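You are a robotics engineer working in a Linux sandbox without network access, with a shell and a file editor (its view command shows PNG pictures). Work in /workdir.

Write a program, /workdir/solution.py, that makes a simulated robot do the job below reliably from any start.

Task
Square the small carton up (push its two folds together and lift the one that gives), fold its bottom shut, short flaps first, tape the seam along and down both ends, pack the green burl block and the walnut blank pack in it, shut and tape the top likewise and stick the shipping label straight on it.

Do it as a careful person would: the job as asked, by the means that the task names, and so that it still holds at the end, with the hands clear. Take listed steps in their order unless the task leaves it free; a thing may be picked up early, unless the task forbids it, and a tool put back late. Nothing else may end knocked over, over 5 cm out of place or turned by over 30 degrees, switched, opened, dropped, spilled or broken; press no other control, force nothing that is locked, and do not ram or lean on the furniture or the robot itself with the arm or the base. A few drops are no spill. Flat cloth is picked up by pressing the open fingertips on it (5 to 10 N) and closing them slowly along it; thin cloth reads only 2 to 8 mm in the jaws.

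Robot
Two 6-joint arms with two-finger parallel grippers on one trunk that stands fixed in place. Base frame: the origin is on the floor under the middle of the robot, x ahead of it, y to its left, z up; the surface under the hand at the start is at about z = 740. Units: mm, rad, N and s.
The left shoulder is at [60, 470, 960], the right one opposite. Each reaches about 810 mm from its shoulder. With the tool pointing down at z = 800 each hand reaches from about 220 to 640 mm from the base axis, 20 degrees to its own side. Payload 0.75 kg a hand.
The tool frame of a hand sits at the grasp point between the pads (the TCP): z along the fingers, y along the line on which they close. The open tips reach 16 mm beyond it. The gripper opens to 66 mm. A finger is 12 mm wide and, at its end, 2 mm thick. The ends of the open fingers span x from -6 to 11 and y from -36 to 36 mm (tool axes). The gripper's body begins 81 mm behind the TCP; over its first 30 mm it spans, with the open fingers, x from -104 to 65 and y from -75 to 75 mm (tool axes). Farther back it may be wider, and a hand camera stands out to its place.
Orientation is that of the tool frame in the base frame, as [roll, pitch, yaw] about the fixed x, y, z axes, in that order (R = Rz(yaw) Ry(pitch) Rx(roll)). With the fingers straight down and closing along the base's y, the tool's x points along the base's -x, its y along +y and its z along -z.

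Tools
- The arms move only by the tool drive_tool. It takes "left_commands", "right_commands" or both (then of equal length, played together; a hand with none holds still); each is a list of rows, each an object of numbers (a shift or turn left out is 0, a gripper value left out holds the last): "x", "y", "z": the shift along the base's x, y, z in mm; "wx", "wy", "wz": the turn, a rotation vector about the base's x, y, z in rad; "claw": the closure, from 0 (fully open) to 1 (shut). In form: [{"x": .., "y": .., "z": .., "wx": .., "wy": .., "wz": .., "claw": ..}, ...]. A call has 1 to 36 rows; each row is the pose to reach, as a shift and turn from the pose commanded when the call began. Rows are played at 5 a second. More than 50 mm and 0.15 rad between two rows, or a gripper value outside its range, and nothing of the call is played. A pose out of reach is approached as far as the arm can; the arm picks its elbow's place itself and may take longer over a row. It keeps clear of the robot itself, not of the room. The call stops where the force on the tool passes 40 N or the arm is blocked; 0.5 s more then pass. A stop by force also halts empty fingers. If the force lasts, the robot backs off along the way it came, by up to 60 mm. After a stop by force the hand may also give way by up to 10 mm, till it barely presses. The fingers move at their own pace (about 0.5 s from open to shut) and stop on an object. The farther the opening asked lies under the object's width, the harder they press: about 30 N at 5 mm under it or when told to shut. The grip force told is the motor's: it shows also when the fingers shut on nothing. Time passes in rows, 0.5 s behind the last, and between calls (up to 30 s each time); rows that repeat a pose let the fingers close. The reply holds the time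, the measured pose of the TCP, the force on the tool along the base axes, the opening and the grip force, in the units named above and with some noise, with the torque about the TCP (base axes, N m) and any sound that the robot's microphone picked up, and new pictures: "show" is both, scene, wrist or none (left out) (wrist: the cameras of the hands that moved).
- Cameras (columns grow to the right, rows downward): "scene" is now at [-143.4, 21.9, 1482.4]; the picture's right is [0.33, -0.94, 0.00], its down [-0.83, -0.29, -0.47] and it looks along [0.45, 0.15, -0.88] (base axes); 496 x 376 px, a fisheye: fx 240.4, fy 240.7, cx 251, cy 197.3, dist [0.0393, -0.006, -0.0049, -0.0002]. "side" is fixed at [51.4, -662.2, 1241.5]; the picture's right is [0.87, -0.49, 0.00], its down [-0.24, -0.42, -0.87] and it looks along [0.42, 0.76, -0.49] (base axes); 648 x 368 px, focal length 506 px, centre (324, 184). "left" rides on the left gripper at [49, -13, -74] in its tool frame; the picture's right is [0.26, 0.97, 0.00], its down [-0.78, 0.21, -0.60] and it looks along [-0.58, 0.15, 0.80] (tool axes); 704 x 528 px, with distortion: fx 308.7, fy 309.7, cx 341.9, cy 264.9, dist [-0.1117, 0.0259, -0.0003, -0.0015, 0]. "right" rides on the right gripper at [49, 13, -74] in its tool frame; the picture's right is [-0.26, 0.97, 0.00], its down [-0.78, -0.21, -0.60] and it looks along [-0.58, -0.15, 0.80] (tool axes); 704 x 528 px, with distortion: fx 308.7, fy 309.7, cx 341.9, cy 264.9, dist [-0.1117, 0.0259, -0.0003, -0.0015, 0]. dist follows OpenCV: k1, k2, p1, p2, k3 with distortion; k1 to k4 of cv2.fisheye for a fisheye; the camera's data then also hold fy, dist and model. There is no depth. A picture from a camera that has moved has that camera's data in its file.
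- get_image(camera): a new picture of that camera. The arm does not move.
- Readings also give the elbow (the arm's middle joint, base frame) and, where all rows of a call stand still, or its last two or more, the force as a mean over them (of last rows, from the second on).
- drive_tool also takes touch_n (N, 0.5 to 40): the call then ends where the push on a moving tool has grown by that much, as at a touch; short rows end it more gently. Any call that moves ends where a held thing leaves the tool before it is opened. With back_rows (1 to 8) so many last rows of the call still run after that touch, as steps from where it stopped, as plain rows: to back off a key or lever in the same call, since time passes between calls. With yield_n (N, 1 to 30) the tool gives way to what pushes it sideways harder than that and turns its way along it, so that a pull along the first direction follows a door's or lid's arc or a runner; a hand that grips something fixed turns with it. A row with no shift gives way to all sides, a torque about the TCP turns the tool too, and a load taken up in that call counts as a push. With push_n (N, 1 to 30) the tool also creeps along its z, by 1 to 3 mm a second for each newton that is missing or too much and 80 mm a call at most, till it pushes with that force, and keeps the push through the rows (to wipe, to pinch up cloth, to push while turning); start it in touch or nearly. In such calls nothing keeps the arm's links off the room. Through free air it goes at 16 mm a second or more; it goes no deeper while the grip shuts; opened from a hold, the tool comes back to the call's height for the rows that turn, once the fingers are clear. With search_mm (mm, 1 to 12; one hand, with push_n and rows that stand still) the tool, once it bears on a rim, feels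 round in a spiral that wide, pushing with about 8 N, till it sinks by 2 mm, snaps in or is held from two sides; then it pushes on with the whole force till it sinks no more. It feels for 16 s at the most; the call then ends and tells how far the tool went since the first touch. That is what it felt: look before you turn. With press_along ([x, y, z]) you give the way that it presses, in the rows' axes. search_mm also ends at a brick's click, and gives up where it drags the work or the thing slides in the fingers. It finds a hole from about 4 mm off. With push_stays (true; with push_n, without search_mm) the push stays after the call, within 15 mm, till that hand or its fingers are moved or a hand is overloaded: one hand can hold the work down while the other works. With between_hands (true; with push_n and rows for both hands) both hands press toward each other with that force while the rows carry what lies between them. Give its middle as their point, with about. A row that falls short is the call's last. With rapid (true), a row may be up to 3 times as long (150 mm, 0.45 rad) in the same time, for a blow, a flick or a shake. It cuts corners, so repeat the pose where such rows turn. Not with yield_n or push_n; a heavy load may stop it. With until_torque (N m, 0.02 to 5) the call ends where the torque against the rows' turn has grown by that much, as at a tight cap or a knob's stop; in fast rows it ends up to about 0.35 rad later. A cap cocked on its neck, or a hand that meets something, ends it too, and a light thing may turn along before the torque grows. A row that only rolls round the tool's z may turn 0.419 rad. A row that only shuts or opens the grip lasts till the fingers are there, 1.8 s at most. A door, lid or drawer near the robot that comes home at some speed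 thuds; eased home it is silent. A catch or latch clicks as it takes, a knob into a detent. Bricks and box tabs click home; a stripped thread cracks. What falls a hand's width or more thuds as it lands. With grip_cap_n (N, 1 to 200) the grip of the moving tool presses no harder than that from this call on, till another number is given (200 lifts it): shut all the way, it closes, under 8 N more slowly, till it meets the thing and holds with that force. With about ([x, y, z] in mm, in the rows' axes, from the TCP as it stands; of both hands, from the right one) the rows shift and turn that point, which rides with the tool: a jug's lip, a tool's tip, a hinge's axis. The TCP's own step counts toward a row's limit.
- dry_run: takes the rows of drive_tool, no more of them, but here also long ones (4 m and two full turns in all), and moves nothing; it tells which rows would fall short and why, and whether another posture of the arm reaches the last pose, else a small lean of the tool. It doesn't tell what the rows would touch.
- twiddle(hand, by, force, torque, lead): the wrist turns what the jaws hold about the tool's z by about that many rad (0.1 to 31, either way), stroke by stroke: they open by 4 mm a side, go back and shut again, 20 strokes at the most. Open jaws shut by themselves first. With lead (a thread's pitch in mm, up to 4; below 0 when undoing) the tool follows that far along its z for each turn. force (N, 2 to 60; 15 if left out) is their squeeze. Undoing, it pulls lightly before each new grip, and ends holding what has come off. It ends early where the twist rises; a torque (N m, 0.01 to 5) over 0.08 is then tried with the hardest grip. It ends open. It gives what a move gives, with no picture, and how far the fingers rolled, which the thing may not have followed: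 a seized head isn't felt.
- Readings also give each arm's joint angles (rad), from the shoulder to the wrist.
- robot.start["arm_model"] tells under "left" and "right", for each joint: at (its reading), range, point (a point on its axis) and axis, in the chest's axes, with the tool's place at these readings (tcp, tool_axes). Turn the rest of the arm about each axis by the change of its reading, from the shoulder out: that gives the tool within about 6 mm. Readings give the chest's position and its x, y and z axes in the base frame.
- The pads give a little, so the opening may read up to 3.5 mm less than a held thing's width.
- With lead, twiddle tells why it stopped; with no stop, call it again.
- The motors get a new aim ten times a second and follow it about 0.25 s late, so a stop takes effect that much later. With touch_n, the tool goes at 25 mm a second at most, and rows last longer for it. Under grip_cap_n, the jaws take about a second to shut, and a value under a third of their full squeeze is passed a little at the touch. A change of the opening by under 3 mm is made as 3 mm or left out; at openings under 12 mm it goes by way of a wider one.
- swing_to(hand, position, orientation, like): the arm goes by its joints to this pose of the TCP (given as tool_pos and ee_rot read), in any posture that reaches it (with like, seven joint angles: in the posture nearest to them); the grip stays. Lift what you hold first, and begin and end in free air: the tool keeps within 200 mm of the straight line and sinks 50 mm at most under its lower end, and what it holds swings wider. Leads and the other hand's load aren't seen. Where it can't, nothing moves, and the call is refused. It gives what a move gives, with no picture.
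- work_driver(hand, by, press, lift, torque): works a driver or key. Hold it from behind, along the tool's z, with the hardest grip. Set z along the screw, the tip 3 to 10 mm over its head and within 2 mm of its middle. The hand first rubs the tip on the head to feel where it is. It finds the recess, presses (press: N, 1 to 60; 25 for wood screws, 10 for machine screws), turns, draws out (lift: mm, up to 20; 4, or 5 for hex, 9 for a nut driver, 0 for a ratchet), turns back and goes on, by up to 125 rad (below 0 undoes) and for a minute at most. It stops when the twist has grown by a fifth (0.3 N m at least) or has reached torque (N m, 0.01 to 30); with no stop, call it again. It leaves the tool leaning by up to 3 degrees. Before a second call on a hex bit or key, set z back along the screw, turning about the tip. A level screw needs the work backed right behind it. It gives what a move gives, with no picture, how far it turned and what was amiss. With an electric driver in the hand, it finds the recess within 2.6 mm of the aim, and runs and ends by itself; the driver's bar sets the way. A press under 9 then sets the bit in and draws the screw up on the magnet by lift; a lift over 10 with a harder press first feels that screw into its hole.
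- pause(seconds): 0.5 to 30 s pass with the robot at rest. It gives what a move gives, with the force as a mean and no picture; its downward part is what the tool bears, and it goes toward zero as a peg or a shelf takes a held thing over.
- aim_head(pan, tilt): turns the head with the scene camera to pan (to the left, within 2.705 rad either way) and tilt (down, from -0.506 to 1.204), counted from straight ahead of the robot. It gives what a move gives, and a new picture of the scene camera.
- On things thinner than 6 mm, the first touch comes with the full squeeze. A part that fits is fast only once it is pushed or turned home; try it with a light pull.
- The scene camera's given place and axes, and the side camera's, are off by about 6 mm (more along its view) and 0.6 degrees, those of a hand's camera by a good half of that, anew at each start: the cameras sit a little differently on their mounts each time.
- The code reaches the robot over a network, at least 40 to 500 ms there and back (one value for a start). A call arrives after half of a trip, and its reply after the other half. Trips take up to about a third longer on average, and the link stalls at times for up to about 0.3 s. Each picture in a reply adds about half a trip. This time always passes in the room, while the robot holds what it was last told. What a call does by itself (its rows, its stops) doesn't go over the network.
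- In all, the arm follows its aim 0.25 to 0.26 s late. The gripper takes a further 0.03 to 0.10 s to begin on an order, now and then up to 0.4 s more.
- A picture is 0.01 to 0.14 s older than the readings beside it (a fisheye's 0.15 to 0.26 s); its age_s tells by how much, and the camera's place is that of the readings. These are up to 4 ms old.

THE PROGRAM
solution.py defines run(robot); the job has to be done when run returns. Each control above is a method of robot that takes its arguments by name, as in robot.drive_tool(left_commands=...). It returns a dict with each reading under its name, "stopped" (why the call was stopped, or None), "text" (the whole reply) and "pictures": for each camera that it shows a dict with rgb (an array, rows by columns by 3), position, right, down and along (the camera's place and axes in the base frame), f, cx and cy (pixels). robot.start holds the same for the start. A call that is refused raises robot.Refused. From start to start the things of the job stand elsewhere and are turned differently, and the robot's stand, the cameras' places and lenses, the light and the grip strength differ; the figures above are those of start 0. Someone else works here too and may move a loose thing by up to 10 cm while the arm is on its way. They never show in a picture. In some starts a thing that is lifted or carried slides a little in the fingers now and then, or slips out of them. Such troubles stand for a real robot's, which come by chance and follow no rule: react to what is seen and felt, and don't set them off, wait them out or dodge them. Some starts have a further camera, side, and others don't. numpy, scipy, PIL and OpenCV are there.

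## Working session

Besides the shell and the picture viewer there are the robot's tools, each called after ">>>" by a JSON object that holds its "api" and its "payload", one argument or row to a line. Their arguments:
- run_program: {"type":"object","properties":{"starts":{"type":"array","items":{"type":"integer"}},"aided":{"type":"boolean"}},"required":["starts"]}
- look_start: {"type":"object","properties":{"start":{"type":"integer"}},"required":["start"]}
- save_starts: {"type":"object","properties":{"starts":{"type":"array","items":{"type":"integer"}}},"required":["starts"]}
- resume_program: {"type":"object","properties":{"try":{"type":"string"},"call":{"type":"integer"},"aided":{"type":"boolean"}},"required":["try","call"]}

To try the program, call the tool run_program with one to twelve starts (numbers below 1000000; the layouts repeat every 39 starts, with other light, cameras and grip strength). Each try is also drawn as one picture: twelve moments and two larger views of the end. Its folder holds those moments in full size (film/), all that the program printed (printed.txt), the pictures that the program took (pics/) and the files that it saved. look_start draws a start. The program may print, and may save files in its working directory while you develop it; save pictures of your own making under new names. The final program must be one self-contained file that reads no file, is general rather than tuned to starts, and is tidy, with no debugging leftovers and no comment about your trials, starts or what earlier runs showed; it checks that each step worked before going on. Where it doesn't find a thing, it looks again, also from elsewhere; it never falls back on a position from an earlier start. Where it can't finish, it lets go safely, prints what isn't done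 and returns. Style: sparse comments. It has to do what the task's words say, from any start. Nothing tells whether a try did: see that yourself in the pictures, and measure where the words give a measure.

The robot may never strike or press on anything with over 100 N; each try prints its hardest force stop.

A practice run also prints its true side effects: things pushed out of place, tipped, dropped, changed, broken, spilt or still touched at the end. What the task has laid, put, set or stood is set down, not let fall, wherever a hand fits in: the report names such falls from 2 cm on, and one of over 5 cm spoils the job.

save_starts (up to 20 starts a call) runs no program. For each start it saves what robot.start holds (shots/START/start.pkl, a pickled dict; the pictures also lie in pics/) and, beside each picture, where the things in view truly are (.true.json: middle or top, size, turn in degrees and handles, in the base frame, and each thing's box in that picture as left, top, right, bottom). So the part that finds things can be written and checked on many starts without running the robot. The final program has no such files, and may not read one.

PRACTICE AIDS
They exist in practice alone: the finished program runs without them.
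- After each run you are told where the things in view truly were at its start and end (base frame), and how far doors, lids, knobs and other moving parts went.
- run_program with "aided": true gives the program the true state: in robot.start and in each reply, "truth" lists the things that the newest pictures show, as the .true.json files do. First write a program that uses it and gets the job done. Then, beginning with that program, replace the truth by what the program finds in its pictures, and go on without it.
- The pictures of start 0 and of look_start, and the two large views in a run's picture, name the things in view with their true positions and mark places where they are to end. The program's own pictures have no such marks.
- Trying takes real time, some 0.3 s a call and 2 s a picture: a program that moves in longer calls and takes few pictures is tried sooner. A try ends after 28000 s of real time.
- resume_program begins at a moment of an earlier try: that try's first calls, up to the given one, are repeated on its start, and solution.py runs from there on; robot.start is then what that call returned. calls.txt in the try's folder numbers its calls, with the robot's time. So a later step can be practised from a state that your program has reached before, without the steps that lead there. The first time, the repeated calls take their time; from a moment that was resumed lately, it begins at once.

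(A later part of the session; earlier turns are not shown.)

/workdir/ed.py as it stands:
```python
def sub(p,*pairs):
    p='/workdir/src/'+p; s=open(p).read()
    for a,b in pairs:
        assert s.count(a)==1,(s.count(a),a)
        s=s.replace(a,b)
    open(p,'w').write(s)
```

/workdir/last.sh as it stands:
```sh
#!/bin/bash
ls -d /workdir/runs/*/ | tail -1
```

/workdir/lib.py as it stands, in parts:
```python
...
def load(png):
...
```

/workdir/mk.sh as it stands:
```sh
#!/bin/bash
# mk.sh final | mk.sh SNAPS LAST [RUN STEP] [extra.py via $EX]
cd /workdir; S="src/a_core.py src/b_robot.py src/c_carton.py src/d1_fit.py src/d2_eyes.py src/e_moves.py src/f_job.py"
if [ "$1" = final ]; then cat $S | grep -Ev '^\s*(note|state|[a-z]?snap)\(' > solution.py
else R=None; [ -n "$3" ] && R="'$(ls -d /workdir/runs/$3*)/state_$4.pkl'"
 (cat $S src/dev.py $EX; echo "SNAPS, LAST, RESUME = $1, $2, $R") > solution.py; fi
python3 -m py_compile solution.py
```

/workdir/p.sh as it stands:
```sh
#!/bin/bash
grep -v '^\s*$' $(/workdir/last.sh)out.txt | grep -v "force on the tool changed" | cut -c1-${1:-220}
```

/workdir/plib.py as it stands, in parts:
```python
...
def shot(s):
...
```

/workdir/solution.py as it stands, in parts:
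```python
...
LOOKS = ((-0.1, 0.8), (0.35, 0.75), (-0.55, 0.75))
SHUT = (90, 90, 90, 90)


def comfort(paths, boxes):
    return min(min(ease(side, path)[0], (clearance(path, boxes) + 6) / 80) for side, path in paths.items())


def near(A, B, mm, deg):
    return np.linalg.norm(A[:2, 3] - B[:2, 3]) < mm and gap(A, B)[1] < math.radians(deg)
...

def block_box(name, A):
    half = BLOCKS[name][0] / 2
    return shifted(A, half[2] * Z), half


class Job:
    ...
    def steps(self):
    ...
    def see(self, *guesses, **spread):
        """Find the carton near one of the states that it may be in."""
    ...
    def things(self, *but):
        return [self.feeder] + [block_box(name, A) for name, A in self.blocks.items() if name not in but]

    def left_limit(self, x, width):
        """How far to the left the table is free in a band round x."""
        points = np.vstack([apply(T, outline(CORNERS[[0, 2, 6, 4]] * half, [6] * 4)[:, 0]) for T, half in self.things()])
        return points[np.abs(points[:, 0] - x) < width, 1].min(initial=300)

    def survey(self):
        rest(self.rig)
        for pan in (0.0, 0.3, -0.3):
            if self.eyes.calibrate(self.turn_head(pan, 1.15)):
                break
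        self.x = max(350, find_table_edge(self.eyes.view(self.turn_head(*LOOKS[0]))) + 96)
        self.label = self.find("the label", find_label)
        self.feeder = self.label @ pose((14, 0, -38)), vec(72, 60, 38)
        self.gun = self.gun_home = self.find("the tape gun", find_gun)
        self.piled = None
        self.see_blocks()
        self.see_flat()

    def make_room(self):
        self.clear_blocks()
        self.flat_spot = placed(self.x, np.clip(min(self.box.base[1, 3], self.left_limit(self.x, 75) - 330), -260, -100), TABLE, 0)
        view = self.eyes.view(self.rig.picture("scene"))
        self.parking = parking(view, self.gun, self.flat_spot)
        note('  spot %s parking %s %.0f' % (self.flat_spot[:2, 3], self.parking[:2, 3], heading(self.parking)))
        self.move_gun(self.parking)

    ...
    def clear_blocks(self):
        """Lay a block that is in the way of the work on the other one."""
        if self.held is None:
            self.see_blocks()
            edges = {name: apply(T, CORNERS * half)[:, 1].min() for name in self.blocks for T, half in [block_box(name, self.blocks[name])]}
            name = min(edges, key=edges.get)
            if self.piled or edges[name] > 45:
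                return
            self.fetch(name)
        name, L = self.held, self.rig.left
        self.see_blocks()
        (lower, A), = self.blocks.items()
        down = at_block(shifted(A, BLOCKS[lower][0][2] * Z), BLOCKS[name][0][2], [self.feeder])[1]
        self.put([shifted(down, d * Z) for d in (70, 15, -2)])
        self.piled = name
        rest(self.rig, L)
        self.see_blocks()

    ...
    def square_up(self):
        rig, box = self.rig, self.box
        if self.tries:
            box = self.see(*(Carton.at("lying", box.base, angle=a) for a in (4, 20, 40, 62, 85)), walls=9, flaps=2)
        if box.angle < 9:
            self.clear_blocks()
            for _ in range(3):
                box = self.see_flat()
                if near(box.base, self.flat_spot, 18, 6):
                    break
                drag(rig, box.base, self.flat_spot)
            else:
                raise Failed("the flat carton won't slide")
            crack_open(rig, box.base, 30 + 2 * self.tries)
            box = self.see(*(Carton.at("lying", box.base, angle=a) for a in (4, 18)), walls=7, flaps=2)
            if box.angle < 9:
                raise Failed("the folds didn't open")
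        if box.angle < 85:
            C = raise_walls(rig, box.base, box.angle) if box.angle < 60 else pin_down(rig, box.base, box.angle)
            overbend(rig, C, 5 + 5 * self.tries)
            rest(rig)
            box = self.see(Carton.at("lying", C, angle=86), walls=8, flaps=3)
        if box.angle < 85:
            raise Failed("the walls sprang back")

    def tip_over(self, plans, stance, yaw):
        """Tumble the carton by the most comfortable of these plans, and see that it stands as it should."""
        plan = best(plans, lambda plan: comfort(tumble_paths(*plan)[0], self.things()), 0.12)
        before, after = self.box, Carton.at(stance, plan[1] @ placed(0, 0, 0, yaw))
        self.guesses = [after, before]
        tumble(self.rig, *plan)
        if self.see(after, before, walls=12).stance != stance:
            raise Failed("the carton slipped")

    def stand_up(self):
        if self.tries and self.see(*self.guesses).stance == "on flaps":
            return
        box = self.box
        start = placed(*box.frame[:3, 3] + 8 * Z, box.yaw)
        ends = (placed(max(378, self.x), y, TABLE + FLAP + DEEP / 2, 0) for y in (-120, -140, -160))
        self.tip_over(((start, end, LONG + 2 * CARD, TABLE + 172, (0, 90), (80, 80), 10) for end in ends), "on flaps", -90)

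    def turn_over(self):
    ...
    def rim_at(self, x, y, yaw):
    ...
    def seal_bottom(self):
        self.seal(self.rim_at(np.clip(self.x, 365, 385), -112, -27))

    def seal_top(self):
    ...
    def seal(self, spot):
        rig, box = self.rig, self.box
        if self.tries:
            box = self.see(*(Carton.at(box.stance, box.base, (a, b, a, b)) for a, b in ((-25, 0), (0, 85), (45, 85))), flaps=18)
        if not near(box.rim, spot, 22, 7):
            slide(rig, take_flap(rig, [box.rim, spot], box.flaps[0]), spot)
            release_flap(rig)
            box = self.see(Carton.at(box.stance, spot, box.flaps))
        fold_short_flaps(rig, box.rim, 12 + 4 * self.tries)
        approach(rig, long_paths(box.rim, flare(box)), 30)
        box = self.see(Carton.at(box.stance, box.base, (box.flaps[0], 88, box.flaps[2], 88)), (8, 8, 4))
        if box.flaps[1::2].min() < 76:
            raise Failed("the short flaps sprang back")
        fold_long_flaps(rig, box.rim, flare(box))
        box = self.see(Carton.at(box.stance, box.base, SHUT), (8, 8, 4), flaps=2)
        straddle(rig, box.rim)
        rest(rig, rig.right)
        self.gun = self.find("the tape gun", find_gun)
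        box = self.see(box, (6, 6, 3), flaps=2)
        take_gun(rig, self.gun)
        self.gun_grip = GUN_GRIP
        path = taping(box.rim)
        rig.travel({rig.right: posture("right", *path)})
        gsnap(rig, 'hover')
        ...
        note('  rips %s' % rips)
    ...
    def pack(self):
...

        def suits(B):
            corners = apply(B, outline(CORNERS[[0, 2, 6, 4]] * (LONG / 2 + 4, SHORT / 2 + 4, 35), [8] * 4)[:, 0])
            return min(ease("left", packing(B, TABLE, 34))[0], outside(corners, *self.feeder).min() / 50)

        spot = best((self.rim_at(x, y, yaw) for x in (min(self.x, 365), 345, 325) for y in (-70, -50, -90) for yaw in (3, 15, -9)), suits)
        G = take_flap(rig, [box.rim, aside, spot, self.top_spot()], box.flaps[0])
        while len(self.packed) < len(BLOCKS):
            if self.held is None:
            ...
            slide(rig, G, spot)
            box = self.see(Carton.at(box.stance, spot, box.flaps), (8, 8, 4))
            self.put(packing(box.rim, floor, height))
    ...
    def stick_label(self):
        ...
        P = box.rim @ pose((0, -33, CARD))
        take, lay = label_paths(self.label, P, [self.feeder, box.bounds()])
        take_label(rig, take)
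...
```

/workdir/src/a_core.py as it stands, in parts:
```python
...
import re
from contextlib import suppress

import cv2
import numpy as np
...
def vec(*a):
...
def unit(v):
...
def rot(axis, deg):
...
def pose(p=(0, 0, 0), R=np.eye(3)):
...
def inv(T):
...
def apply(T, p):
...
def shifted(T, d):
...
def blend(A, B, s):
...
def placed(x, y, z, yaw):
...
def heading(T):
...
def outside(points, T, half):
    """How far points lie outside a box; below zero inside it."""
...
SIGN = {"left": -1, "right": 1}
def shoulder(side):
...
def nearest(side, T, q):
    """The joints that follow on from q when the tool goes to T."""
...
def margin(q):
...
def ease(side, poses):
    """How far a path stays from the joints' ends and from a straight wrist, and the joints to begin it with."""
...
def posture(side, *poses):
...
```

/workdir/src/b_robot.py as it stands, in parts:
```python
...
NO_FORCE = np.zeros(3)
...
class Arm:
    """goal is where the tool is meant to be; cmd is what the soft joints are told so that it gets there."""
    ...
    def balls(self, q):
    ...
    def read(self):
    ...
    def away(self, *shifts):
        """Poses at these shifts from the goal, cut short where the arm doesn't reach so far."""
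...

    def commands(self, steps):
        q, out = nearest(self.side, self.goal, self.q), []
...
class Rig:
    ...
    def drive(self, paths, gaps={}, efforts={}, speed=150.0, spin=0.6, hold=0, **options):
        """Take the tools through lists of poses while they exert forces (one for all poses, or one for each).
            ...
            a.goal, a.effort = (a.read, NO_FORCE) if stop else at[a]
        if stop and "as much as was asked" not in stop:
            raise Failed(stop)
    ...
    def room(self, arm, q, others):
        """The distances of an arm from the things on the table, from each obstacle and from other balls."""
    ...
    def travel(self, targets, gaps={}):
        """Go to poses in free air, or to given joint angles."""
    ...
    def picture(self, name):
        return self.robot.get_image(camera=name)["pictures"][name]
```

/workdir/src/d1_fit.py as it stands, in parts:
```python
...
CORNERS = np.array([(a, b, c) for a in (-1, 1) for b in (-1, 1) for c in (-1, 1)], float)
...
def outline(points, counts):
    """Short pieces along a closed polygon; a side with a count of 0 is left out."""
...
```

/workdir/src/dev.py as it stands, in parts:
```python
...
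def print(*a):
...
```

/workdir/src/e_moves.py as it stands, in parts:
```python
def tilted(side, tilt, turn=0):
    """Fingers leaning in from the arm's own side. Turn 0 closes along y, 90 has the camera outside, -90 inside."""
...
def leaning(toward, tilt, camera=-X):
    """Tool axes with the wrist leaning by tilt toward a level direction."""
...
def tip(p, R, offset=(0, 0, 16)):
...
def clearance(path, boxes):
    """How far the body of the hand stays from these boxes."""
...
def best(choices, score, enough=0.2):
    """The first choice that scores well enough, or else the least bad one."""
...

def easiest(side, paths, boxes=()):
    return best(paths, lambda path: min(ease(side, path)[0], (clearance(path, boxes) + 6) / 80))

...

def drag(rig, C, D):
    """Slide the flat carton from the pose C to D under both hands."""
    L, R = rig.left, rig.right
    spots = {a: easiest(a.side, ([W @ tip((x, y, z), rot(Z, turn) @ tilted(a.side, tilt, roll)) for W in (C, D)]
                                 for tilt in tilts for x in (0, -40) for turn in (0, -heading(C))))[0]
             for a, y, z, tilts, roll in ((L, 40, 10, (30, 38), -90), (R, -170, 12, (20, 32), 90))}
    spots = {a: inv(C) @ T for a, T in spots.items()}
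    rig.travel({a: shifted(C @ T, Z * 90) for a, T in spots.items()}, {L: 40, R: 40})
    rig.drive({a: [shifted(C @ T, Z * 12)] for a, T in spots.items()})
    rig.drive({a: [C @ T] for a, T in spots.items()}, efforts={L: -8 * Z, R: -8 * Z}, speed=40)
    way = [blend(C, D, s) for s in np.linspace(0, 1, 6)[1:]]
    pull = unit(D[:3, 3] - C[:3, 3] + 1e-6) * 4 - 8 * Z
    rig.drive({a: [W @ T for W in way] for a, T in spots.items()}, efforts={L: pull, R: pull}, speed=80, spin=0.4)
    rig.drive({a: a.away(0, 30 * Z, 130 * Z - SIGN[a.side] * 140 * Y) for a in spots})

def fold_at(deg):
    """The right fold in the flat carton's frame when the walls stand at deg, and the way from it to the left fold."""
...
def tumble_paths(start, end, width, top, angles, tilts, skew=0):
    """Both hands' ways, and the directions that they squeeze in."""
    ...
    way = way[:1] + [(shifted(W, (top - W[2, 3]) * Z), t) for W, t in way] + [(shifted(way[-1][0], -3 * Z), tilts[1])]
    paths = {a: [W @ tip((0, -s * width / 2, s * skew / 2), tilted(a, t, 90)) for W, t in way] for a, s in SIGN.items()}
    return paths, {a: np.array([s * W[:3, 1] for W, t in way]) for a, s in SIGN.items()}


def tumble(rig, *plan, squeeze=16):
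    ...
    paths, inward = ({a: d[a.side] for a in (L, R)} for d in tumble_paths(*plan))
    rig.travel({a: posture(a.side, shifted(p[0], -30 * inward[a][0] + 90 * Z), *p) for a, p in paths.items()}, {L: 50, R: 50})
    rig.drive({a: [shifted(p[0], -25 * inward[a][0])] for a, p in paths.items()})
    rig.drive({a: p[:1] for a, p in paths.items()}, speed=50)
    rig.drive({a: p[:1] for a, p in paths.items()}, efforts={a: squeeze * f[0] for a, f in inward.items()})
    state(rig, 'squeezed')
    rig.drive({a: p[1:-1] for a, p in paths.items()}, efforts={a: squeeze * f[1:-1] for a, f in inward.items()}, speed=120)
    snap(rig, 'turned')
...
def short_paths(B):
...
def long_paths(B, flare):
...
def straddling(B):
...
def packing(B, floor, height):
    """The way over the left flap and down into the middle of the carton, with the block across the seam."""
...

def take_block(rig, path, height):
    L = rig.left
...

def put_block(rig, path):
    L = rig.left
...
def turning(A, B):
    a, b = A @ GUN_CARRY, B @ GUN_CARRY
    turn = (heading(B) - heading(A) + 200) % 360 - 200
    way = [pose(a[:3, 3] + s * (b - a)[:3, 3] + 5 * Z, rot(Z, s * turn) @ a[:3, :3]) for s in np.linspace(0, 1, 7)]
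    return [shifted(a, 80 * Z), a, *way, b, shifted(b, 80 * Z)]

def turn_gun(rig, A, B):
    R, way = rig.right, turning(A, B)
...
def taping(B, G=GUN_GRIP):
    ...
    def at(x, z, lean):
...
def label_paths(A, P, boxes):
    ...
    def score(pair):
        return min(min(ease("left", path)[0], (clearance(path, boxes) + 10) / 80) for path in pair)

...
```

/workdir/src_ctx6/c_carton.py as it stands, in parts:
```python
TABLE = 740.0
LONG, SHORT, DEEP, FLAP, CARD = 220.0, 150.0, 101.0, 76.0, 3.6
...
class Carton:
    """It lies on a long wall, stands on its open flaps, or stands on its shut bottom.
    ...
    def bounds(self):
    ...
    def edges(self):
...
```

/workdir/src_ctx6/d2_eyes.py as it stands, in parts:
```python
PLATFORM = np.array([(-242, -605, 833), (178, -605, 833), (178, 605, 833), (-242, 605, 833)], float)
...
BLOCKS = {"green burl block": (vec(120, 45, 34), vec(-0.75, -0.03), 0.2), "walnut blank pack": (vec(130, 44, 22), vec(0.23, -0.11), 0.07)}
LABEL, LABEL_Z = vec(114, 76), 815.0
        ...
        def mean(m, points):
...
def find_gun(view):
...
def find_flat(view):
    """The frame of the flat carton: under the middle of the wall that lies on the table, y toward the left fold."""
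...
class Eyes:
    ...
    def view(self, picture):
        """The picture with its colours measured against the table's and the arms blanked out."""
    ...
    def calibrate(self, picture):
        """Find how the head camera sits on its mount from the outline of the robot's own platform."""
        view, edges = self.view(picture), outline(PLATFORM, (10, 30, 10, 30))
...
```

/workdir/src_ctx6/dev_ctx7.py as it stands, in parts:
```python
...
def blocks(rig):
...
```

```bash
cd /workdir; ./p.sh
```

```text
== 4 shut and tape the bottom: call 103 t=234
[106 t247] flap | L e[0 1 -7] F[3 -2 -2] g50 | R e[-1 0 -3] F[0 -1 4] g2 
[110 t254] see flaps [384 -116 -29 91 0 -1 15 -2 1] 0.74 true flaps [385 -117 -28 92 0 -2 0 0 0]
[115 t282] short140 | L e[10 0 7] F[12 -10 11] g34 | R e[-3 7 7] F[-10 4 12] g33 flaps [385 -112 -28 92 0 -4 145 -2 144]
(self.find("the carton", finder))
                     ~~~~~~~~~^^^^^^^^^^^^^^^^^^^^^^
  File "solution.py", line 1455, in find
    found = finder(self.eyes.view(rig.picture("scene")))
  File "solution.py", line 1472, in finder
    fits = [find_carton(view, box, **spread) for box in guesses]
            ~~~~~~~~~~~^^^^^^^^^^^^^^^^^^^^^
  File "solution.py", line 784, in find_carton
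    x, found = view.fit(lambda x: Carton(box.stance, x).edges(), box.state, spread,
                                                                 ^^^^^^^^^
AttributeError: 'tuple' object has no attribute 'state'
```

```bash
cd /workdir; python3 - <<'E'
from ed import sub
sub('f_job.py',
('''box.flaps[2], 88)), (8, 8, 4))''','''box.flaps[2], 88)), spread=(8, 8, 4))'''),
('SHUT), (8, 8, 4), flaps=2)','SHUT), spread=(8, 8, 4), flaps=2)'),
('self.see(box, (6, 6, 3), flaps=2)','self.see(box, spread=(6, 6, 3), flaps=2)'),
('box.flaps), (8, 8, 4))','box.flaps), spread=(8, 8, 4))'),
)
E
cat > lay.py <<'E'
from plib import *
L={}
for s in range(39):
    eyes,pic,T=shot(s)
    for f in glob.glob(f'shots/{s}/pics/*.true.json'):
        for t in json.load(open(f))['things']: T[t['name']]=t
    v=eyes.view(pic); G,C=find_gun(v),find_flat(v)
    P=lambda n,z,d=0: placed(*T[n]['centre'][:2],z,(T[n]['yaw']+d+90)%180-90)
    if 'small carton' in T: C=P('small carton',740,90)
    st=pickle.load(open(f'shots/{s}/start.pkl','rb')); st.pop('pictures')
    L[s]=dict(gun=G if G is not None else placed(480,-540,740,5),flat=C,label=P('shipping label',815,90),blocks={n:P(n,740) for n in BLOCKS},start=st,edge={347:200,397:250,447:300}[int(T.get('maple pen blank',{'centre':[397]})['centre'][0])],kit=min([t['centre'][1] for n,t in T.items() if n=='maple pen blank'] or [400]))
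pickle.dump(L,open('layouts.pkl','wb'))
E
python3 lay.py
cat > mock.py <<'E'
import sys,pickle,subprocess,traceback
src=subprocess.getoutput("cat src/a_core.py src/b_robot.py src/c_carton.py src/d1_fit.py src/d2_eyes.py src/e_moves.py src/f_job.py | grep -Ev '^\\s*(note|state|[a-z]?snap)\\('")
open('/tmp/m.py','w').write(src); exec(compile(src,'/tmp/m.py','exec'))
np.set_printoptions(precision=1,suppress=True,linewidth=200)
LAY=pickle.load(open('layouts.pkl','rb')); W={}; rng=np.random.default_rng(int(sys.argv[1]))
class Bot:
    class Refused(Exception): pass
    def __init__(s,st): s.start=st
    def __getattr__(s,n): return lambda **a: {'pictures':{'scene':None,'left':None,'right':None}}
_init=Arm.__init__; _read,_q=Arm.read,Arm.q
def init(a,rig,side): a.rig,a.side=rig,side; a._q=_q.fget(a); a.goal=_read.fget(a); a._g=66; _init(a,rig,side)
Arm.__init__=init; Arm.read=property(lambda a:a.goal); Arm.q=property(lambda a:a._q); Arm.force=property(lambda a:-getattr(a,'effort',NO_FORCE)); Arm.opening=property(lambda a:a._g)
def where(): return '/'.join(f.name for f in traceback.extract_stack() if f.filename=='/tmp/m.py' and f.name not in('attempt','go','drive','commands','run','seat','<dictcomp>'))
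_commands=Arm.commands
def commands(a,steps):
    out=_commands(a,steps); a._way=[]
    for T,_ in steps: a._q=nearest(a.side,T,a._q); a._way.append(a._q)
    return out
Arm.commands=commands
def low(k,v):
    k=k+' '+where()
    if v<W['low'].get(k,1e9): W['low'][k]=v
def play(rig,cmds,gaps,**o):
    n=len(next(iter(cmds.values()))); W['t']+=n/5+0.8; job=W['job']
    ways={a:a._way if a in cmds else [a._q]*n for a in (rig.left,rig.right)}
    for i in range(n):
        (p,r),(c,s)=(a.balls(w[i]) for a,w in ways.items())
        d=(np.linalg.norm(p[:,None]-c,axis=2)-r[:,None]-s).min()
        if d<0: low('arms',d)
        for a,(p,r) in zip(ways,((p,r),(c,s))):
            if a not in cmds: continue
            if margin(ways[a][i])<0.03: low('margin '+a.side,100*margin(ways[a][i]))
            boxes={'feeder':job.feeder,'platform':(pose((-32,0,783)),vec(210,605,50))} if hasattr(job,'feeder') else {}
            if 'label' in where(): boxes.pop('feeder')
            if not any(k in where() for k in('take_block','put')): boxes.update({n[:5]:block_box(n,A) for n,A in W['blocks'].items()})
            for k,b in boxes.items():
                d=(outside(p,*b)-r).min()
                if d<3: low(k+' '+a.side,d)
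    for a,g in gaps.items():
        if g is not None: a._g=g or (2 if 'flap' in where() or 'label' in where() else 22)
    if 'touch_n' in o:
        for a in cmds: a.goal=shifted(a.goal,-14*Z)
        return 'as much as was asked'
    return ''
Rig.play=play
def swing(rig,a,T,like=None): a.lost=False
Rig.swing=swing
Eyes.view=lambda e,p:None; Eyes.calibrate=lambda e,p:True
def jitter(T,mm=6,deg=2.5): return placed(*(T[:2,3]+rng.normal(0,mm,2)),T[2,3],heading(T)+rng.normal(0,deg))
find_table_edge=lambda v:{200:230,250:264,300:312}[W['edge']]; find_label=lambda v:W['label']; find_gun=lambda v:W['gun']; find_flat=lambda v:W['flat']
def find_block(v,n,floor,*a): A=W['blocks'].get(n); return A if A is not None and abs(A[2,3]-floor)<5 else None
def find_carton(v,box,**k):
    if box.stance=='lying' and box.angle<9: return box,0.7
    return Carton.at(box.stance,jitter(box.base,3,1.2),box.flaps,box.angle if box.angle<60 else 90),0.8 if box.stance!='lying' or not 'tip_over' in where() else 0.6
def wrap(name,after):
    f=globals()[name]
    def g(*a,**k): r=f(*a,**k); after(*a,**k); return r
    globals()[name]=g
wrap('drag',lambda rig,C,D:W.update(flat=jitter(shifted(D,10*Y),4,1.5))); wrap('turn_gun',lambda rig,A,B:W.update(gun=jitter(B,3,2)))
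_fetch=Job.fetch
def fetch(j,n): _fetch(j,n); W['blocks'].pop(n); W['held']=n
Job.fetch=fetch
def put(rig,path):
    if 'clear_blocks' in where(): (n,A),=W['blocks'].items(); W['blocks'][W['held']]=shifted(A,BLOCKS[n][0][2]*Z)
wrap('put_block',put)
press_roller=lambda rig,way,f:-16*way*-1
class V:
    hidden=np.zeros((2,2)); image=np.ones((2,2,3))
    def project(s,p): return p
    def sample(s,m,p): return (p[...,0]>W['edge']).astype(float)
_parking=parking; parking=lambda v,A,C:_parking(V(),A,C)
exec(open('mock_extra.py').read())
for s in map(int,sys.argv[2:] or range(39)):
    W.clear(); W.update(LAY[s],low={},t=0); W['blocks']=dict(W['blocks']); job=W['job']=Job(Bot(W['start'])); out=[]
    for name,step in job.steps():
        try: step()
        except Failed as e:
            out.append('FAIL %s in %s'%(e,'/'.join(f.name for f in traceback.extract_tb(e.__traceback__)[1:-1]))); break
    print(s,'t%.0f'%W['t'],*out,*('%s %.0f;'%(k.replace('seal/',''),v) for k,v in W['low'].items()))
E
touch mock_extra.py; time python3 mock.py 0 32 35 10 5 | cut -c1-900
```

```text
32 t629 arms seal_bottom/fold_long_flaps -14; arms seal_bottom/straddle -6; arms seal_top/fold_long_flaps -12; arms seal_top/straddle -6; arms seal_top/tape_seam -1;
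35 t58 FAIL the left hand can't reach [ 546. -176.  854.] in square_up/g/drag/travel feeder left make_room/clear_blocks/fetch/take_block -17;
10 t51 FAIL the left hand can't reach [ 499. -132.  854.] in square_up/g/drag/travel
5 t607 margin left square_up/drag -0; arms seal_bottom/fold_long_flaps -14; arms seal_bottom/straddle -6; feeder left pack/fetch/take_block -4; margin right seal_top/fold_short_flaps/approach/travel 1; arms seal_top/fold_long_flaps -12; arms seal_top/straddle -6; arms seal_top/tape_seam -1;
real	0m5.321s
user	0m5.473s
sys	0m0.053s
```

```bash
cd /workdir; python3 - <<'E'
from ed import sub
sub('e_moves.py',
('''    spots = {a: easiest(a.side, ([W @ tip((x, y, z), rot(Z, turn) @ tilted(a.side, tilt, roll)) for W in (C, D)]
                                 for tilt in tilts for x in (0, -40) for turn in (0, -heading(C))))[0]
             for a, y, z, tilts, roll in ((L, 40, 10, (30, 38), -90), (R, -170, 12, (20, 32), 90))}
    spots = {a: inv(C) @ T for a, T in spots.items()}
    rig.travel({a: shifted(C @ T, Z * 90) for a, T in spots.items()}, {L: 40, R: 40})
''','''    spots = {a: inv(C) @ easiest(a.side, ([W @ tip((x, y, z), rot(Z, turn) @ tilted(a.side, tilt, roll)) for W in (shifted(C, 60 * Z), C, D)]
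                                          for tilt in tilts for x, y in places for turn in (0, -heading(C), 25 * SIGN[a.side] * -1)), boxes)[1]
             for a, places, z, tilts, roll in ((L, ((0, 40), (-40, 40), (-50, 80), (-95, 80)), 10, (30, 38, 44), -90),
                                               (R, ((0, -170), (-40, -170)), 12, (20, 32), 90))}
    rig.travel({a: shifted(C @ T, Z * 60) for a, T in spots.items()}, {L: 40, R: 40})
'''),('def drag(rig, C, D):','def drag(rig, C, D, boxes):'),('25 * SIGN[a.side] * -1','-25 * SIGN[a.side]'))
sub('f_job.py',('drag(rig, box.base, self.flat_spot)','drag(rig, box.base, self.flat_spot, self.things())'))
E
sed -i "s/lambda rig,C,D:W.update/lambda rig,C,D,b:W.update/; s/if d<0: low('arms',d)/if d<(-16 if 'fold_long' in where() or 'straddle' in where() else -3): low('arms',d)/" mock.py; time python3 mock.py 0 | cut -c1-420
```

```text
0 t607 feeder left pack/fetch/take_block -16;
1 t650 green left stand_up/tip_over/tumble -3; feeder left turn_over/tip_over/tumble -21;
2 t605 feeder left pack/fetch/take_block -17;
3 t617 platform left square_up/drag 2; margin left square_up/crack_open -0; feeder left turn_over/tip_over/tumble -21; feeder left pack/fetch/take_block 3;
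4 t657 platform left square_up/drag 3; feeder left turn_over/tip_over/tumble -9;
5 t605 feeder left pack/fetch/take_block -4; margin right seal_top/fold_short_flaps/approach/travel 1;
6 t648
7 t624 FAIL the right hand can't reach [ 456. -526.  853.] in tidy_up/move_gun/g/turn_gun green left square_up/drag 1; platform left square_up/drag -2;
8 t619 feeder left turn_over/tip_over/tumble 2; platform right seal_top/tape_seam 2;
9 t40 FAIL the left hand can't reach [ 409. -110.  823.] in square_up/crack_open/travel green left square_up/drag 1;
10 t576 FAIL the left hand can't reach [301. -83. 960.] in stick_label/lay_label/travel/drive/commands platform left square_up/drag -4; feeder left turn_over/tip_over/tumble -4; margin left seal_top/approach/travel 2;
11 t600
12 t33 FAIL the left hand can't reach [ 347. -193.  763.] in square_up/g/drag/drive/commands feeder left square_up/drag -13;
13 t621
14 t610 feeder left pack/fetch/take_block -22;
15 t631
16 t604 platform right seal_top/tape_seam -5;
17 t623 feeder left turn_over/tip_over/tumble -5;
18 t623
19 t626 green left stand_up/tip_over/tumble -4;
20 t623
21 t621 margin left pack/fetch/take_block/travel -0; margin left pack/fetch/take_block -2;
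22 t60 FAIL the left hand can't reach [453. -87. 776.] in square_up/g/drag/drive/commands feeder left make_room/clear_blocks/fetch/take_block -24; margin left square_up/drag/travel -0;
23 t603 platform left square_up/drag 2; feeder left turn_over/tip_over/tumble -20; feeder left pack/fetch/take_block -22;
24 t666 platform left square_up/drag -39;
25 t641 green left turn_over/tip_over/tumble 3;
26 t631 feeder left turn_over/tip_over/tumble -12;
27 t31 FAIL the left hand can't reach [ 346. -177.  763.] in square_up/g/drag/drive/commands feeder left square_up/drag -12;
28 t614 feeder left turn_over/tip_over/tumble -17;
29 t633 feeder left turn_over/tip_over/tumble -10; margin left pack/fetch/take_block/travel -3; margin left pack/fetch/take_block -4;
30 t631 margin left square_up/drag 3; green left turn_over/tip_over/tumble -2; margin left pack/spread_flaps/approach/travel 0;
31 t615 feeder left pack/fetch/take_block 3;
32 t626
33 t619 FAIL the right hand can't reach [ 473. -527.  853.] in tidy_up/move_gun/g/turn_gun platform left square_up/drag -9; feeder left turn_over/tip_over/tumble -6; feeder left pack/fetch/take_block -6;
34 t638
35 t64 FAIL the left hand can't reach [477. -92. 798.] in square_up/g/drag/drive/commands feeder left make_room/clear_blocks/fetch/take_block -17; margin left square_up/drag/travel -1;
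36 t634 platform left square_up/drag 2; feeder left turn_over/tip_over/tumble -20;
37 t605 green left square_up/drag -15; margin left square_up/crack_open 3; feeder left pack/fetch/take_block -3;
38 t641 feeder left turn_over/tip_over/tumble -1;
real	1m22.495s
user	1m22.333s
sys	0m0.356s
```

```bash
cd /workdir; python3 - <<'E'
from ed import sub
sub('e_moves.py',
('''    turn = (heading(B) - heading(A) + 200) % 360 - 200
''','''    turn = heading(B) - heading(A)
'''),
('''    spots = {a: inv(C) @ easiest(a.side, ([W @ tip((x, y, z), rot(Z, turn) @ tilted(a.side, tilt, roll)) for W in (shifted(C, 60 * Z), C, D)]
                                          for tilt in tilts for x, y in places for turn in (0, -heading(C), -25 * SIGN[a.side])), boxes)[1]
             for a, places, z, tilts, roll in ((L, ((0, 40), (-40, 40), (-50, 80), (-95, 80)), 10, (30, 38, 44), -90),
                                               (R, ((0, -170), (-40, -170)), 12, (20, 32), 90))}
''','''    way = [shifted(C, 60 * Z)] + [blend(C, D, s) for s in np.linspace(0, 1, 6)]
    spots = {a: inv(C) @ easiest(a.side, ([W @ tip((x, y, z), rot(Z, turn) @ tilted(a.side, tilt, roll)) for W in way]
                                          for tilt in tilts for x, y in places for turn in (0, 20, 40, -20, 60)), boxes)[1]
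             for a, places, z, tilts, roll in ((L, ((0, 40), (-40, 40), (-50, 80), (-90, 60), (-95, 90)), 10, (30, 38, 44), -90),
                                               (R, ((0, -170), (-40, -170)), 12, (20, 32), 90))}
'''),
('''    way = [blend(C, D, s) for s in np.linspace(0, 1, 6)[1:]]
''',''),
('[W @ T for W in way] for a, T in spots.items()}, efforts','[W @ T for W in way[2:]] for a, T in spots.items()}, efforts'),
('''    return best(paths, lambda path: min(ease(side, path)[0], (clearance(path, boxes) + 6) / 80))''',
'''    return best(paths, lambda path: comfort({side: path}, boxes))'''),
('''def easiest(''','''def comfort(paths, boxes=()):
    """How well hands can follow their paths; below zero, they strain or graze something."""
    return min(min(e + 9 * min(e, 0), clearance(path, boxes) / 60) for side, path in paths.items() for e in ease(side, path)[:1])


def easiest('''),
('''    paths = {a: [W @ tip((0, -s * width / 2, s * skew / 2), tilted(a, t, 90)) for W, t in way] for a, s in SIGN.items()}
    return paths, {a: np.array([s * W[:3, 1] for W, t in way]) for a, s in SIGN.items()}
''','''    paths = {a: [W @ tip((0, -s * width / 2, s * skew / 2), tilted(a, t, 90)) for W, t in way] for a, s in SIGN.items()}
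    inward = {a: np.array([s * W[:3, 1] for W, t in way]) for a, s in SIGN.items()}
    return {a: [shifted(p[0], -d * inward[a][0] + up * Z) for d, up in ((28, 85), (20, 10))] + p for a, p in paths.items()}, inward
'''),
('''    rig.travel({a: posture(a.side, shifted(p[0], -30 * inward[a][0] + 90 * Z), *p) for a, p in paths.items()}, {L: 50, R: 50})
    rig.drive({a: [shifted(p[0], -25 * inward[a][0])] for a, p in paths.items()})
    rig.drive({a: p[:1] for a, p in paths.items()}, speed=50)
    rig.drive({a: p[:1] for a, p in paths.items()}, efforts''','''    rig.travel({a: posture(a.side, *p) for a, p in paths.items()}, {L: 50, R: 50})
    rig.drive({a: p[1:2] for a, p in paths.items()})
    rig.drive({a: p[2:3] for a, p in paths.items()}, speed=50)
    rig.drive({a: p[2:3] for a, p in paths.items()}, efforts'''),
('rig.drive({a: p[1:-1] for a, p in paths.items()}, efforts={a: squeeze','rig.drive({a: p[3:-1] for a, p in paths.items()}, efforts={a: squeeze'),
('''        return min(min(ease("left", path)[0], (clearance(path, boxes) + 10) / 80) for path in pair)''','''        return min(comfort({"left": path}, boxes) for path in pair)'''),
)
sub('f_job.py',
('''def comfort(paths, boxes):
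    return min(min(ease(side, path)[0], (clearance(path, boxes) + 6) / 80) for side, path in paths.items())


''',''),
('''        return [self.feeder] + [block_box''','''        return [STAND, *self.feeder] + [block_box'''),
('''SHUT = (90, 90, 90, 90)
''','''SHUT = (90, 90, 90, 90)
STAND = pose(PLATFORM.mean(0) - 50 * Z), (PLATFORM[2] - PLATFORM[0]) / 2 + 50 * Z
'''),
('self.feeder = self.label @ pose((14, 0, -38)), vec(72, 60, 38)','self.feeder = [(self.label @ pose((26, 0, -38)), vec(59, 60, 38)), (self.label, vec(*LABEL / 2, 1))]'),
('''    def left_limit(self, x, width):
        """How far to the left the table is free in a band round x."""
        points = np.vstack([apply(T, outline(CORNERS[[0, 2, 6, 4]] * half, [6] * 4)[:, 0]) for T, half in self.things()])
        return points[np.abs(points[:, 0] - x) < width, 1].min(initial=300)
''','''    def left_limit(self, name):
        """How far to the left the table is free of this block; in line with the carton the left hand needs more room."""
        p = footprint(*block_box(name, self.blocks[name]))
        return (p[:, 1] + np.interp(np.abs(p[:, 0] - self.x), (50, 90), (0, 40))).min()
'''),
('''def block_box(''','''def footprint(T, half):
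    return apply(T, outline(CORNERS[[1, 3, 7, 5]] * half, [8] * 4)[:, 0])


def block_box('''),
('np.clip(min(self.box.base[1, 3], self.left_limit(self.x, 75) - 330), -260, -100)','np.clip(min(self.box.base[1, 3], min(map(self.left_limit, self.blocks)) - 320), -235, -100)'),
('''            edges = {name: apply(T, CORNERS * half)[:, 1].min() for name in self.blocks for T, half in [block_box(name, self.blocks[name])]}
            name = min(edges, key=edges.get)
            if self.piled or edges[name] > 45:
''','''            name = min(self.blocks, key=self.left_limit)
            if self.piled or self.left_limit(name) > 80:
'''),
('BLOCKS[name][0][2], [self.feeder])[1]','BLOCKS[name][0][2], self.feeder)[1]'),
('''        box = self.box
        start = placed(*box.frame[:3, 3] - 12 * Z, box.yaw)
        ends = (placed(x, y, TABLE + CARD + DEEP / 2 + 12, 0) for y in (-180, -195) for x in (max(365, self.x), 385))
        self.tip_over(((start, end, SHORT + 2 * CARD, TABLE + 185, (180, 0), (110, 76)) for end in ends), "on bottom", 0)
''','''        self.tip_over(self.flips(self.box.rim), "on bottom", 0)

    def flips(self, B):
        ends = (placed(x, y, TABLE + CARD + DEEP / 2 + 12, 0) for y in (-180, -195) for x in (max(375, self.x), 395))
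        return ((shifted(B, -(DEEP / 2 + 12) * Z), end, SHORT + 2 * CARD, TABLE + 185, (180, 0), (108, 76)) for end in ends)
'''),
('''        self.seal(self.rim_at(np.clip(self.x, 365, 385), -112, -27))
''','''        def suits(B):
            flip = comfort(tumble_paths(*next(self.flips(B)))[0], self.things())
            return flip if flip < 0 else min(flip, comfort(short_paths(B)), comfort(long_paths(B, 0)), comfort({"left": straddling(B), "right": taping(B)}))

        spots = [(x, y, yaw) for y in (-115, -135, -155) for yaw in (-25, -18, -11) for x in (375, 360, 345) if x > self.x - 40]
        self.seal(best((self.rim_at(*spot) for spot in spots), suits, 0.12))
'''),
('''            corners = apply(B, outline(CORNERS[[0, 2, 6, 4]] * (LONG / 2 + 4, SHORT / 2 + 4, 35), [8] * 4)[:, 0])
            return min(ease("left", packing(B, TABLE, 34))[0], outside(corners, *self.feeder).min() / 50)
''','''            walls = footprint(B, vec(LONG / 2 + CARD, SHORT / 2 + CARD, LABEL_Z - B[2, 3]))
            return min(comfort({"left": packing(B, TABLE, 34)}), *(outside(walls, *part).min() / 50 for part in self.feeder))
'''),
('[self.feeder, box.bounds()]','[*self.feeder, box.bounds()]'),
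)
E
python3 - <<'E'
s=open('/workdir/mock.py').read()
s=s.replace("boxes={'feeder':job.feeder,'platform'","boxes={'feeder':job.feeder[0],'tongue':job.feeder[1],'platform'").replace("boxes.pop('feeder')","boxes.pop('tongue')")
s=s.replace("print(s,'t%.0f'%W['t'],","print(s,'P'*bool(W.get('pl')),").replace("(n,A),=W['blocks'].items();","W['pl']=1; (n,A),=W['blocks'].items();")
s=s.replace("    if v<W['low']","    k=k.replace('tip_over/','').replace('fetch/','').replace('square_up/','')\n    if v<W['low']")
open('/workdir/mock.py','w').write(s)
E
time python3 mock.py 0 | cut -c1-420
```

```text
0  tongue left pack/take_block -7; feeder left pack/take_block 2;
1 P green left stand_up/tumble -3;
2 
3 P margin left seal_bottom/approach/travel 2;
4 P
5  tongue left pack/take_block -3; margin right seal_top/fold_short_flaps/approach/travel 1;
6 P
7 P
8 P green left raise_walls -4; platform right seal_top/tape_seam 3;
9 P tongue left pack/take_block 0; margin right seal_top/fold_short_flaps/approach/travel 1;
10 P platform left drag 3; margin right seal_bottom/fold_short_flaps/approach/travel 1; feeder left turn_over/tumble -0;
11 
12  feeder left drag -13; margin left drag -1;
13 
14  tongue left pack/take_block -14; feeder left pack/take_block 3; platform right seal_top/tape_seam -5;
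15 P
16 
17 P
18 
19 P green left stand_up/tumble -4; tongue left turn_over/tumble -2;
20 
21  margin left pack/take_block/travel -0; margin left pack/take_block -2;
22 P FAIL the left hand can't reach [459. -79. 770.] in square_up/g/drag/drive/commands tongue left make_room/clear_blocks/take_block -9; feeder left make_room/clear_blocks/take_block -0; margin left drag/travel 2; margin left drag -5; feeder left drag -8; tongue left drag -10;
23  tongue left pack/take_block -9;
24 
25 P
26 P
27  feeder left drag -0; tongue left drag -20; margin right stand_up/tumble 1; margin left pack/take_block/travel 1; margin left pack/take_block -0;
28 
29  margin left pack/take_block/travel -3; margin left pack/take_block -4;
30 P
31  margin right seal_top/fold_short_flaps/approach/travel 1;
32 
33 P
34 P
35 P FAIL the left hand can't reach [ 470. -114.  775.] in square_up/g/drag/drive/commands margin left drag/travel -1;
36 P
37 P
38 P
real	1m30.658s
user	1m30.415s
sys	0m0.382s
```

```bash
cd /workdir; python3 - <<'E'
import re
s=open('src/e_moves.py').read()
a,b=s.index('def drag('),s.index('def fold_at(')
s=s[:a]+'''def drag(rig, C, D, boxes):
    """Slide the flat carton from the pose C to D under the fingertips of both hands."""
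    way = [shifted(C, 60 * Z), shifted(C, 12 * Z)] + [blend(C, D, s) for s in np.linspace(0, 1, 6)]

    def choices(side, places, tilts):
        home = (shoulder(side) - way[4][:3, 3]) * (1, 1, 0)
        for tilt, place, turn, s in product(tilts, places, (0, -20, 20), (1, -1)):
            toward = rot(Z, turn) @ home
            yield [tip(apply(W, place), leaning(toward, tilt, s * toward)) for W in way]

    paths = {rig.left: easiest("left", choices("left", ((0, 40, 10), (-50, 70, 9), (-95, 85, 9)), (30, 38, 44)), boxes),
             rig.right: easiest("right", choices("right", ((0, -170, 12), (-40, -170, 12)), (20, 32)), boxes)}
    rig.travel({a: posture(a.side, *p) for a, p in paths.items()}, {a: 14 for a in paths})
    rig.drive({a: p[1:2] for a, p in paths.items()})
    rig.drive({a: p[2:3] for a, p in paths.items()}, efforts={a: -8 * Z for a in paths}, speed=40)
    pull = unit(D[:3, 3] - C[:3, 3] + 1e-6) * 4 - 8 * Z
    rig.drive({a: p[3:] for a, p in paths.items()}, efforts={a: pull for a in paths}, speed=80)
    rig.drive({a: a.away(0, 30 * Z, 130 * Z - SIGN[a.side] * 140 * Y) for a in paths})


'''+s[b:]
open('src/e_moves.py','w').write(s)
from ed import sub
sub('a_core.py',('from contextlib import suppress\n','from contextlib import suppress\nfrom itertools import product\n'))
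E
python3 mock.py 0 22 35 12 27 10 24 9 30 4 16| cut -c1-420; ./mk.sh 1 9 068 4
```

```text
22 P tongue left make_room/clear_blocks/take_block -9; feeder left make_room/clear_blocks/take_block -0; feeder left drag -4; margin left drag 1; platform left drag -4; margin right seal_bottom/tape_seam -2;
35 P feeder left drag -21; tongue left drag -10; margin left drag -1; platform left drag -4; green left stand_up/tumble -3; green left turn_over/tumble 1; tongue left turn_over/tumble 1;
12  margin left seal_bottom/fold_short_flaps/approach/travel 3;
27  margin left pack/take_block/travel 1; margin left pack/take_block -0;
10 P
24 
9 P tongue left pack/take_block 0; margin right seal_top/fold_short_flaps/approach/travel 1;
30 P platform left drag 2;
4 P platform right seal_top/tape_seam 3;
16 
```

```bash
cd /workdir; sed -i 's/product(tilts, places, (0, -20, 20), (1, -1))/product(tilts, places, (0, -15, 15, 30), (1, -1))/; s/((0, 40, 10), (-50, 70, 9), (-95, 85, 9)), (30, 38, 44))/((0, 40, 10), (-50, 70, 9), (-100, 50, 9), (-105, 90, 9)), (30, 38, 44, 50))/' src/e_moves.py; python3 mock.py 0 22 35 | cut -c1-420;  ./mk.sh 1 9 068 4
```

```text
22 P tongue left make_room/clear_blocks/take_block -9; feeder left make_room/clear_blocks/take_block -0; platform left drag -0; margin right seal_bottom/tape_seam -2;
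35 P feeder left drag/travel 0; feeder left drag -24; tongue left drag -2; platform left drag -7; green left stand_up/tumble -3; green left turn_over/tumble 1; tongue left turn_over/tumble 1;
```

>>> {"api": "resume_program", "payload": {
  "try": "068_start32",
  "call": 102,
  "aided": true
}}

```text
start 32: the program ran to its end; ended at 234 s after 0 calls; force stops 0; side effects: none; picture: runs/070_start32/film.png
truly, at the start (base frame, mm): small carton middle [417.0, -20.0, 742.0], turned -84.0 degrees; green burl block middle [390.0, 190.0, 757.0], turned -5.0 degrees; small carton inside top [373.0, -24.0, 818.0], turned -84.0 degrees; walnut blank pack middle [404.0, 340.0, 751.0], turned 96.0 degrees; shipping label middle [584.0, 305.0, 815.0], turned -118.0 degrees; small carton front bottom flap middle [329.0, -29.0, 742.0], turned to 0.0 degrees (shut 90.0, open 0.0); small carton left bottom flap middle [329.0, 6.0, 748.0], turned to 0.0 degrees (shut 90.0, open 0.0); small carton back bottom flap middle [345.0, -178.0, 751.0], turned to 0.0 degrees (shut 90.0, open 0.0); small carton left wall middle [413.0, 15.0, 748.0], turned to 2.0 degrees (shut 90.0, open 0.0); maple pen blank middle [397.0, 465.0, 785.0], turned -90.0 degrees; small carton back wall middle [433.0, -169.0, 751.0], turned to 178.0 degrees (shut 90.0, open 0.0); maple pen blank middle [397.0, 510.0, 785.0], turned -90.0 degrees; label feeder middle [607.0, 292.0, 777.0], turned -118.0 degrees; blue sealing ring middle [331.0, 481.0, 767.0], turned -90.0 degrees; small carton left top flap middle [498.0, 24.0, 748.0], turned to 0.0 degrees (shut 90.0, open 0.0); small carton front top flap middle [505.0, -10.0, 742.0], turned to 0.0 degrees (shut 90.0, open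 0.0)
truly, at the end (base frame, mm): small carton middle [298.0, -124.0, 866.0], turned -92.0 degrees; green burl block middle [388.0, 268.0, 757.0], turned -1.0 degrees; small carton inside top [375.0, -127.0, 911.0], turned -92.0 degrees; walnut blank pack middle [406.0, 357.0, 751.0], turned 92.0 degrees; shipping label middle [584.0, 305.0, 815.0], turned -118.0 degrees; small carton right bottom flap middle [370.0, -228.0, 951.0], turned to 0.0 degrees (shut 90.0, open 0.0); small carton left bottom flap middle [379.0, -4.0, 951.0], turned to -0.1 degrees (shut 90.0, open 0.0); small carton right wall middle [371.0, -228.0, 866.0], turned to 98.1 degrees (shut 90.0, open 0.0); small carton left wall middle [379.0, -4.0, 866.0], turned to 98.1 degrees (shut 90.0, open 0.0); small carton back bottom flap middle [451.0, -108.0, 955.0], turned to 0.0 degrees (shut 90.0, open 0.0); small carton front bottom flap middle [298.0, -124.0, 955.0], turned to 0.3 degrees (shut 90.0, open 0.0); small carton right top flap middle [370.0, -228.0, 782.0], turned to 0.0 degrees (shut 90.0, open 0.0); small carton left top flap middle [379.0, -4.0, 782.0], turned to 0.0 degrees (shut 90.0, open 0.0); small carton back wall middle [451.0, -108.0, 866.0], turned to 81.9 degrees (shut 90.0, open 0.0); small carton front top flap middle [299.0, -124.0, 778.0], turned to 0.5 degrees (shut 90.0, open 0.0); small carton back top flap middle [451.0, -108.0, 778.0], turned to 0.2 degrees (shut 90.0, open 0.0)
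truly, parts that move: small carton front bottom flap turns from 90 (shut) to 0 (open) degrees: 0 at the start, 0 to 0.3 on the way, 0.3 at the end; small carton left bottom flap turns from 90 (shut) to 0 (open) degrees: 0 at the start, -0.1 to 0 on the way, -0.1 at the end; small carton back bottom flap turns from 90 (shut) to 0 (open) degrees: 0 at the start, 0 to 0 on the way, 0 at the end; small carton left wall turns from 90 (shut) to 0 (open) degrees: 2 at the start, 2 to 98.1 on the way, 98.1 at the end; small carton back wall turns from 90 (shut) to 0 (open) degrees: 178 at the start, 81.9 to 178 on the way, 81.9 at the end; small carton left top flap turns from 90 (shut) to 0 (open) degrees: 0 at the start, 0 to 0 on the way, 0 at the end; small carton front top flap turns from 90 (shut) to 0 (open) degrees: 0 at the start, 0 to 0.5 on the way, 0.5 at the end; small carton right bottom flap turns from 90 (shut) to 0 (open) degrees: 0 at the start, 0 to 0 on the way, 0 at the end
```

```bash
cd /workdir; ./p.sh
```

```text
== 4 shut and tape the bottom: call 103 t=234
 File "solution.py", line 861, in <genexpr>
    return min(min(e + 9 * min(e, 0), clearance(path, boxes) / 60) for side, path in paths.items() for e in ease(side, path)[:1])
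                                      ~~~~~~~~~^^^^^^^^^^^^^
  File "solution.py", line 846, in clearance
    return min(((outside(p, *box) - body[:, 3]).min() for box in boxes), default=99.0)
  File "solution.py", line 846, in <genexpr>
    return min(((outside(p, *box) - body[:, 3]).min() for box in boxes), default=99.0)
                 ~~~~~~~^^^^^^^^^
TypeError: outside() takes 3 positional arguments but 5 were given
```

```bash
cd /workdir; python3 - <<'E'
from lib import *
p='runs/068_start32/state_4.pkl'; d=pickle.load(open(p,'rb')); A=d['job']['label']
d['job']['feeder']=[(A @ pose((26, 0, -38)), vec(59, 60, 38)), (A, vec(57,38, 1))]; pickle.dump(d,open(p,'wb'))
E
./mk.sh 1 9 068 4
```

```text
(no output)
```

>>> {"api": "resume_program", "payload": {
  "try": "068_start32",
  "call": 102,
  "aided": true
}}

```text
start 32: the program ran to its end; ended at 369 s after 58 calls; force stops 0; side effects: none; picture: runs/071_start32/film.png
truly, at the start (base frame, mm): small carton middle [417.0, -20.0, 742.0], turned -84.0 degrees; green burl block middle [390.0, 190.0, 757.0], turned -5.0 degrees; small carton inside top [373.0, -24.0, 818.0], turned -84.0 degrees; walnut blank pack middle [404.0, 340.0, 751.0], turned 96.0 degrees; shipping label middle [584.0, 305.0, 815.0], turned -118.0 degrees; small carton front bottom flap middle [329.0, -29.0, 742.0], turned to 0.0 degrees (shut 90.0, open 0.0); small carton left bottom flap middle [329.0, 6.0, 748.0], turned to 0.0 degrees (shut 90.0, open 0.0); small carton back bottom flap middle [345.0, -178.0, 751.0], turned to 0.0 degrees (shut 90.0, open 0.0); small carton left wall middle [413.0, 15.0, 748.0], turned to 2.0 degrees (shut 90.0, open 0.0); maple pen blank middle [397.0, 465.0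, 785.0], turned -90.0 degrees; small carton back wall middle [433.0, -169.0, 751.0], turned to 178.0 degrees (shut 90.0, open 0.0); maple pen blank middle [397.0, 510.0, 785.0], turned -90.0 degrees; label feeder middle [607.0, 292.0, 777.0], turned -118.0 degrees; blue sealing ring middle [331.0, 481.0, 767.0], turned -90.0 degrees; small carton left top flap middle [498.0, 24.0, 748.0], turned to 0.0 degrees (shut 90.0, open 0.0); small carton front top flap middle [505.0, -10.0, 742.0], turned to 0.0 degrees (shut 90.0, open 0.0)
truly, at the end (base frame, mm): small carton middle [358.0, -167.0, 866.0], turned -40.0 degrees; green burl block middle [388.0, 268.0, 757.0], turned -1.0 degrees; small carton inside top [407.0, -108.0, 911.0], turned -40.0 degrees; walnut blank pack middle [406.0, 357.0, 751.0], turned 92.0 degrees; shipping label middle [584.0, 305.0, 815.0], turned -118.0 degrees; small carton front bottom flap middle [378.0, -144.0, 940.0], turned to 53.2 degrees (shut 90.0, open 0.0); small carton right bottom flap middle [462.0, -155.0, 914.0], turned to 88.5 degrees (shut 90.0, open 0.0); maple pen blank middle [397.0, 465.0, 785.0], turned -90.0 degrees; blue sealing ring middle [331.0, 481.0, 767.0], turned -90.0 degrees; maple pen blank middle [397.0, 510.0, 785.0], turned -90.0 degrees; small carton right wall middle [492.0, -178.0, 866.0], turned to 91.7 degrees (shut 90.0, open 0.0); blue sealing ring middle [331.0, 537.0, 767.0], turned -90.0 degrees; red tape gun middle [454.0, -556.0, 769.0], turned -125.0 degrees; maple pen blank middle [397.0, 555.0, 785.0], turned -90.0 degrees; small carton left bottom flap middle [350.0, -59.0, 914.0], turned to 88.5 degrees (shut 90.0, open 0.0); small carton front top flap middle [359.0, -167.0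, 778.0], turned to 1.1 degrees (shut 90.0, open 0.0)
truly, parts that move: small carton front bottom flap turns from 90 (shut) to 0 (open) degrees: 0 at the start, -4.6 to 90.3 on the way, 53.2 at the end; small carton left bottom flap turns from 90 (shut) to 0 (open) degrees: 0 at the start, -0.1 to 144.6 on the way, 88.5 at the end; small carton back bottom flap turns from 90 (shut) to 0 (open) degrees: 0 at the start, -2.2 to 90.3 on the way, 86.6 at the end; small carton left wall turns from 90 (shut) to 0 (open) degrees: 2 at the start, 2 to 98.1 on the way, 91.5 at the end; small carton back wall turns from 90 (shut) to 0 (open) degrees: 178 at the start, 81.9 to 178 on the way, 88.5 at the end; small carton left top flap turns from 90 (shut) to 0 (open) degrees: 0 at the start, 0 to 0 on the way, 0 at the end; small carton front top flap turns from 90 (shut) to 0 (open) degrees: 0 at the start, -3 to 5.4 on the way, 1.1 at the end; small carton right bottom flap turns from 90 (shut) to 0 (open) degrees: 0 at the start, 0 to 145.1 on the way, 88.5 at the end
```

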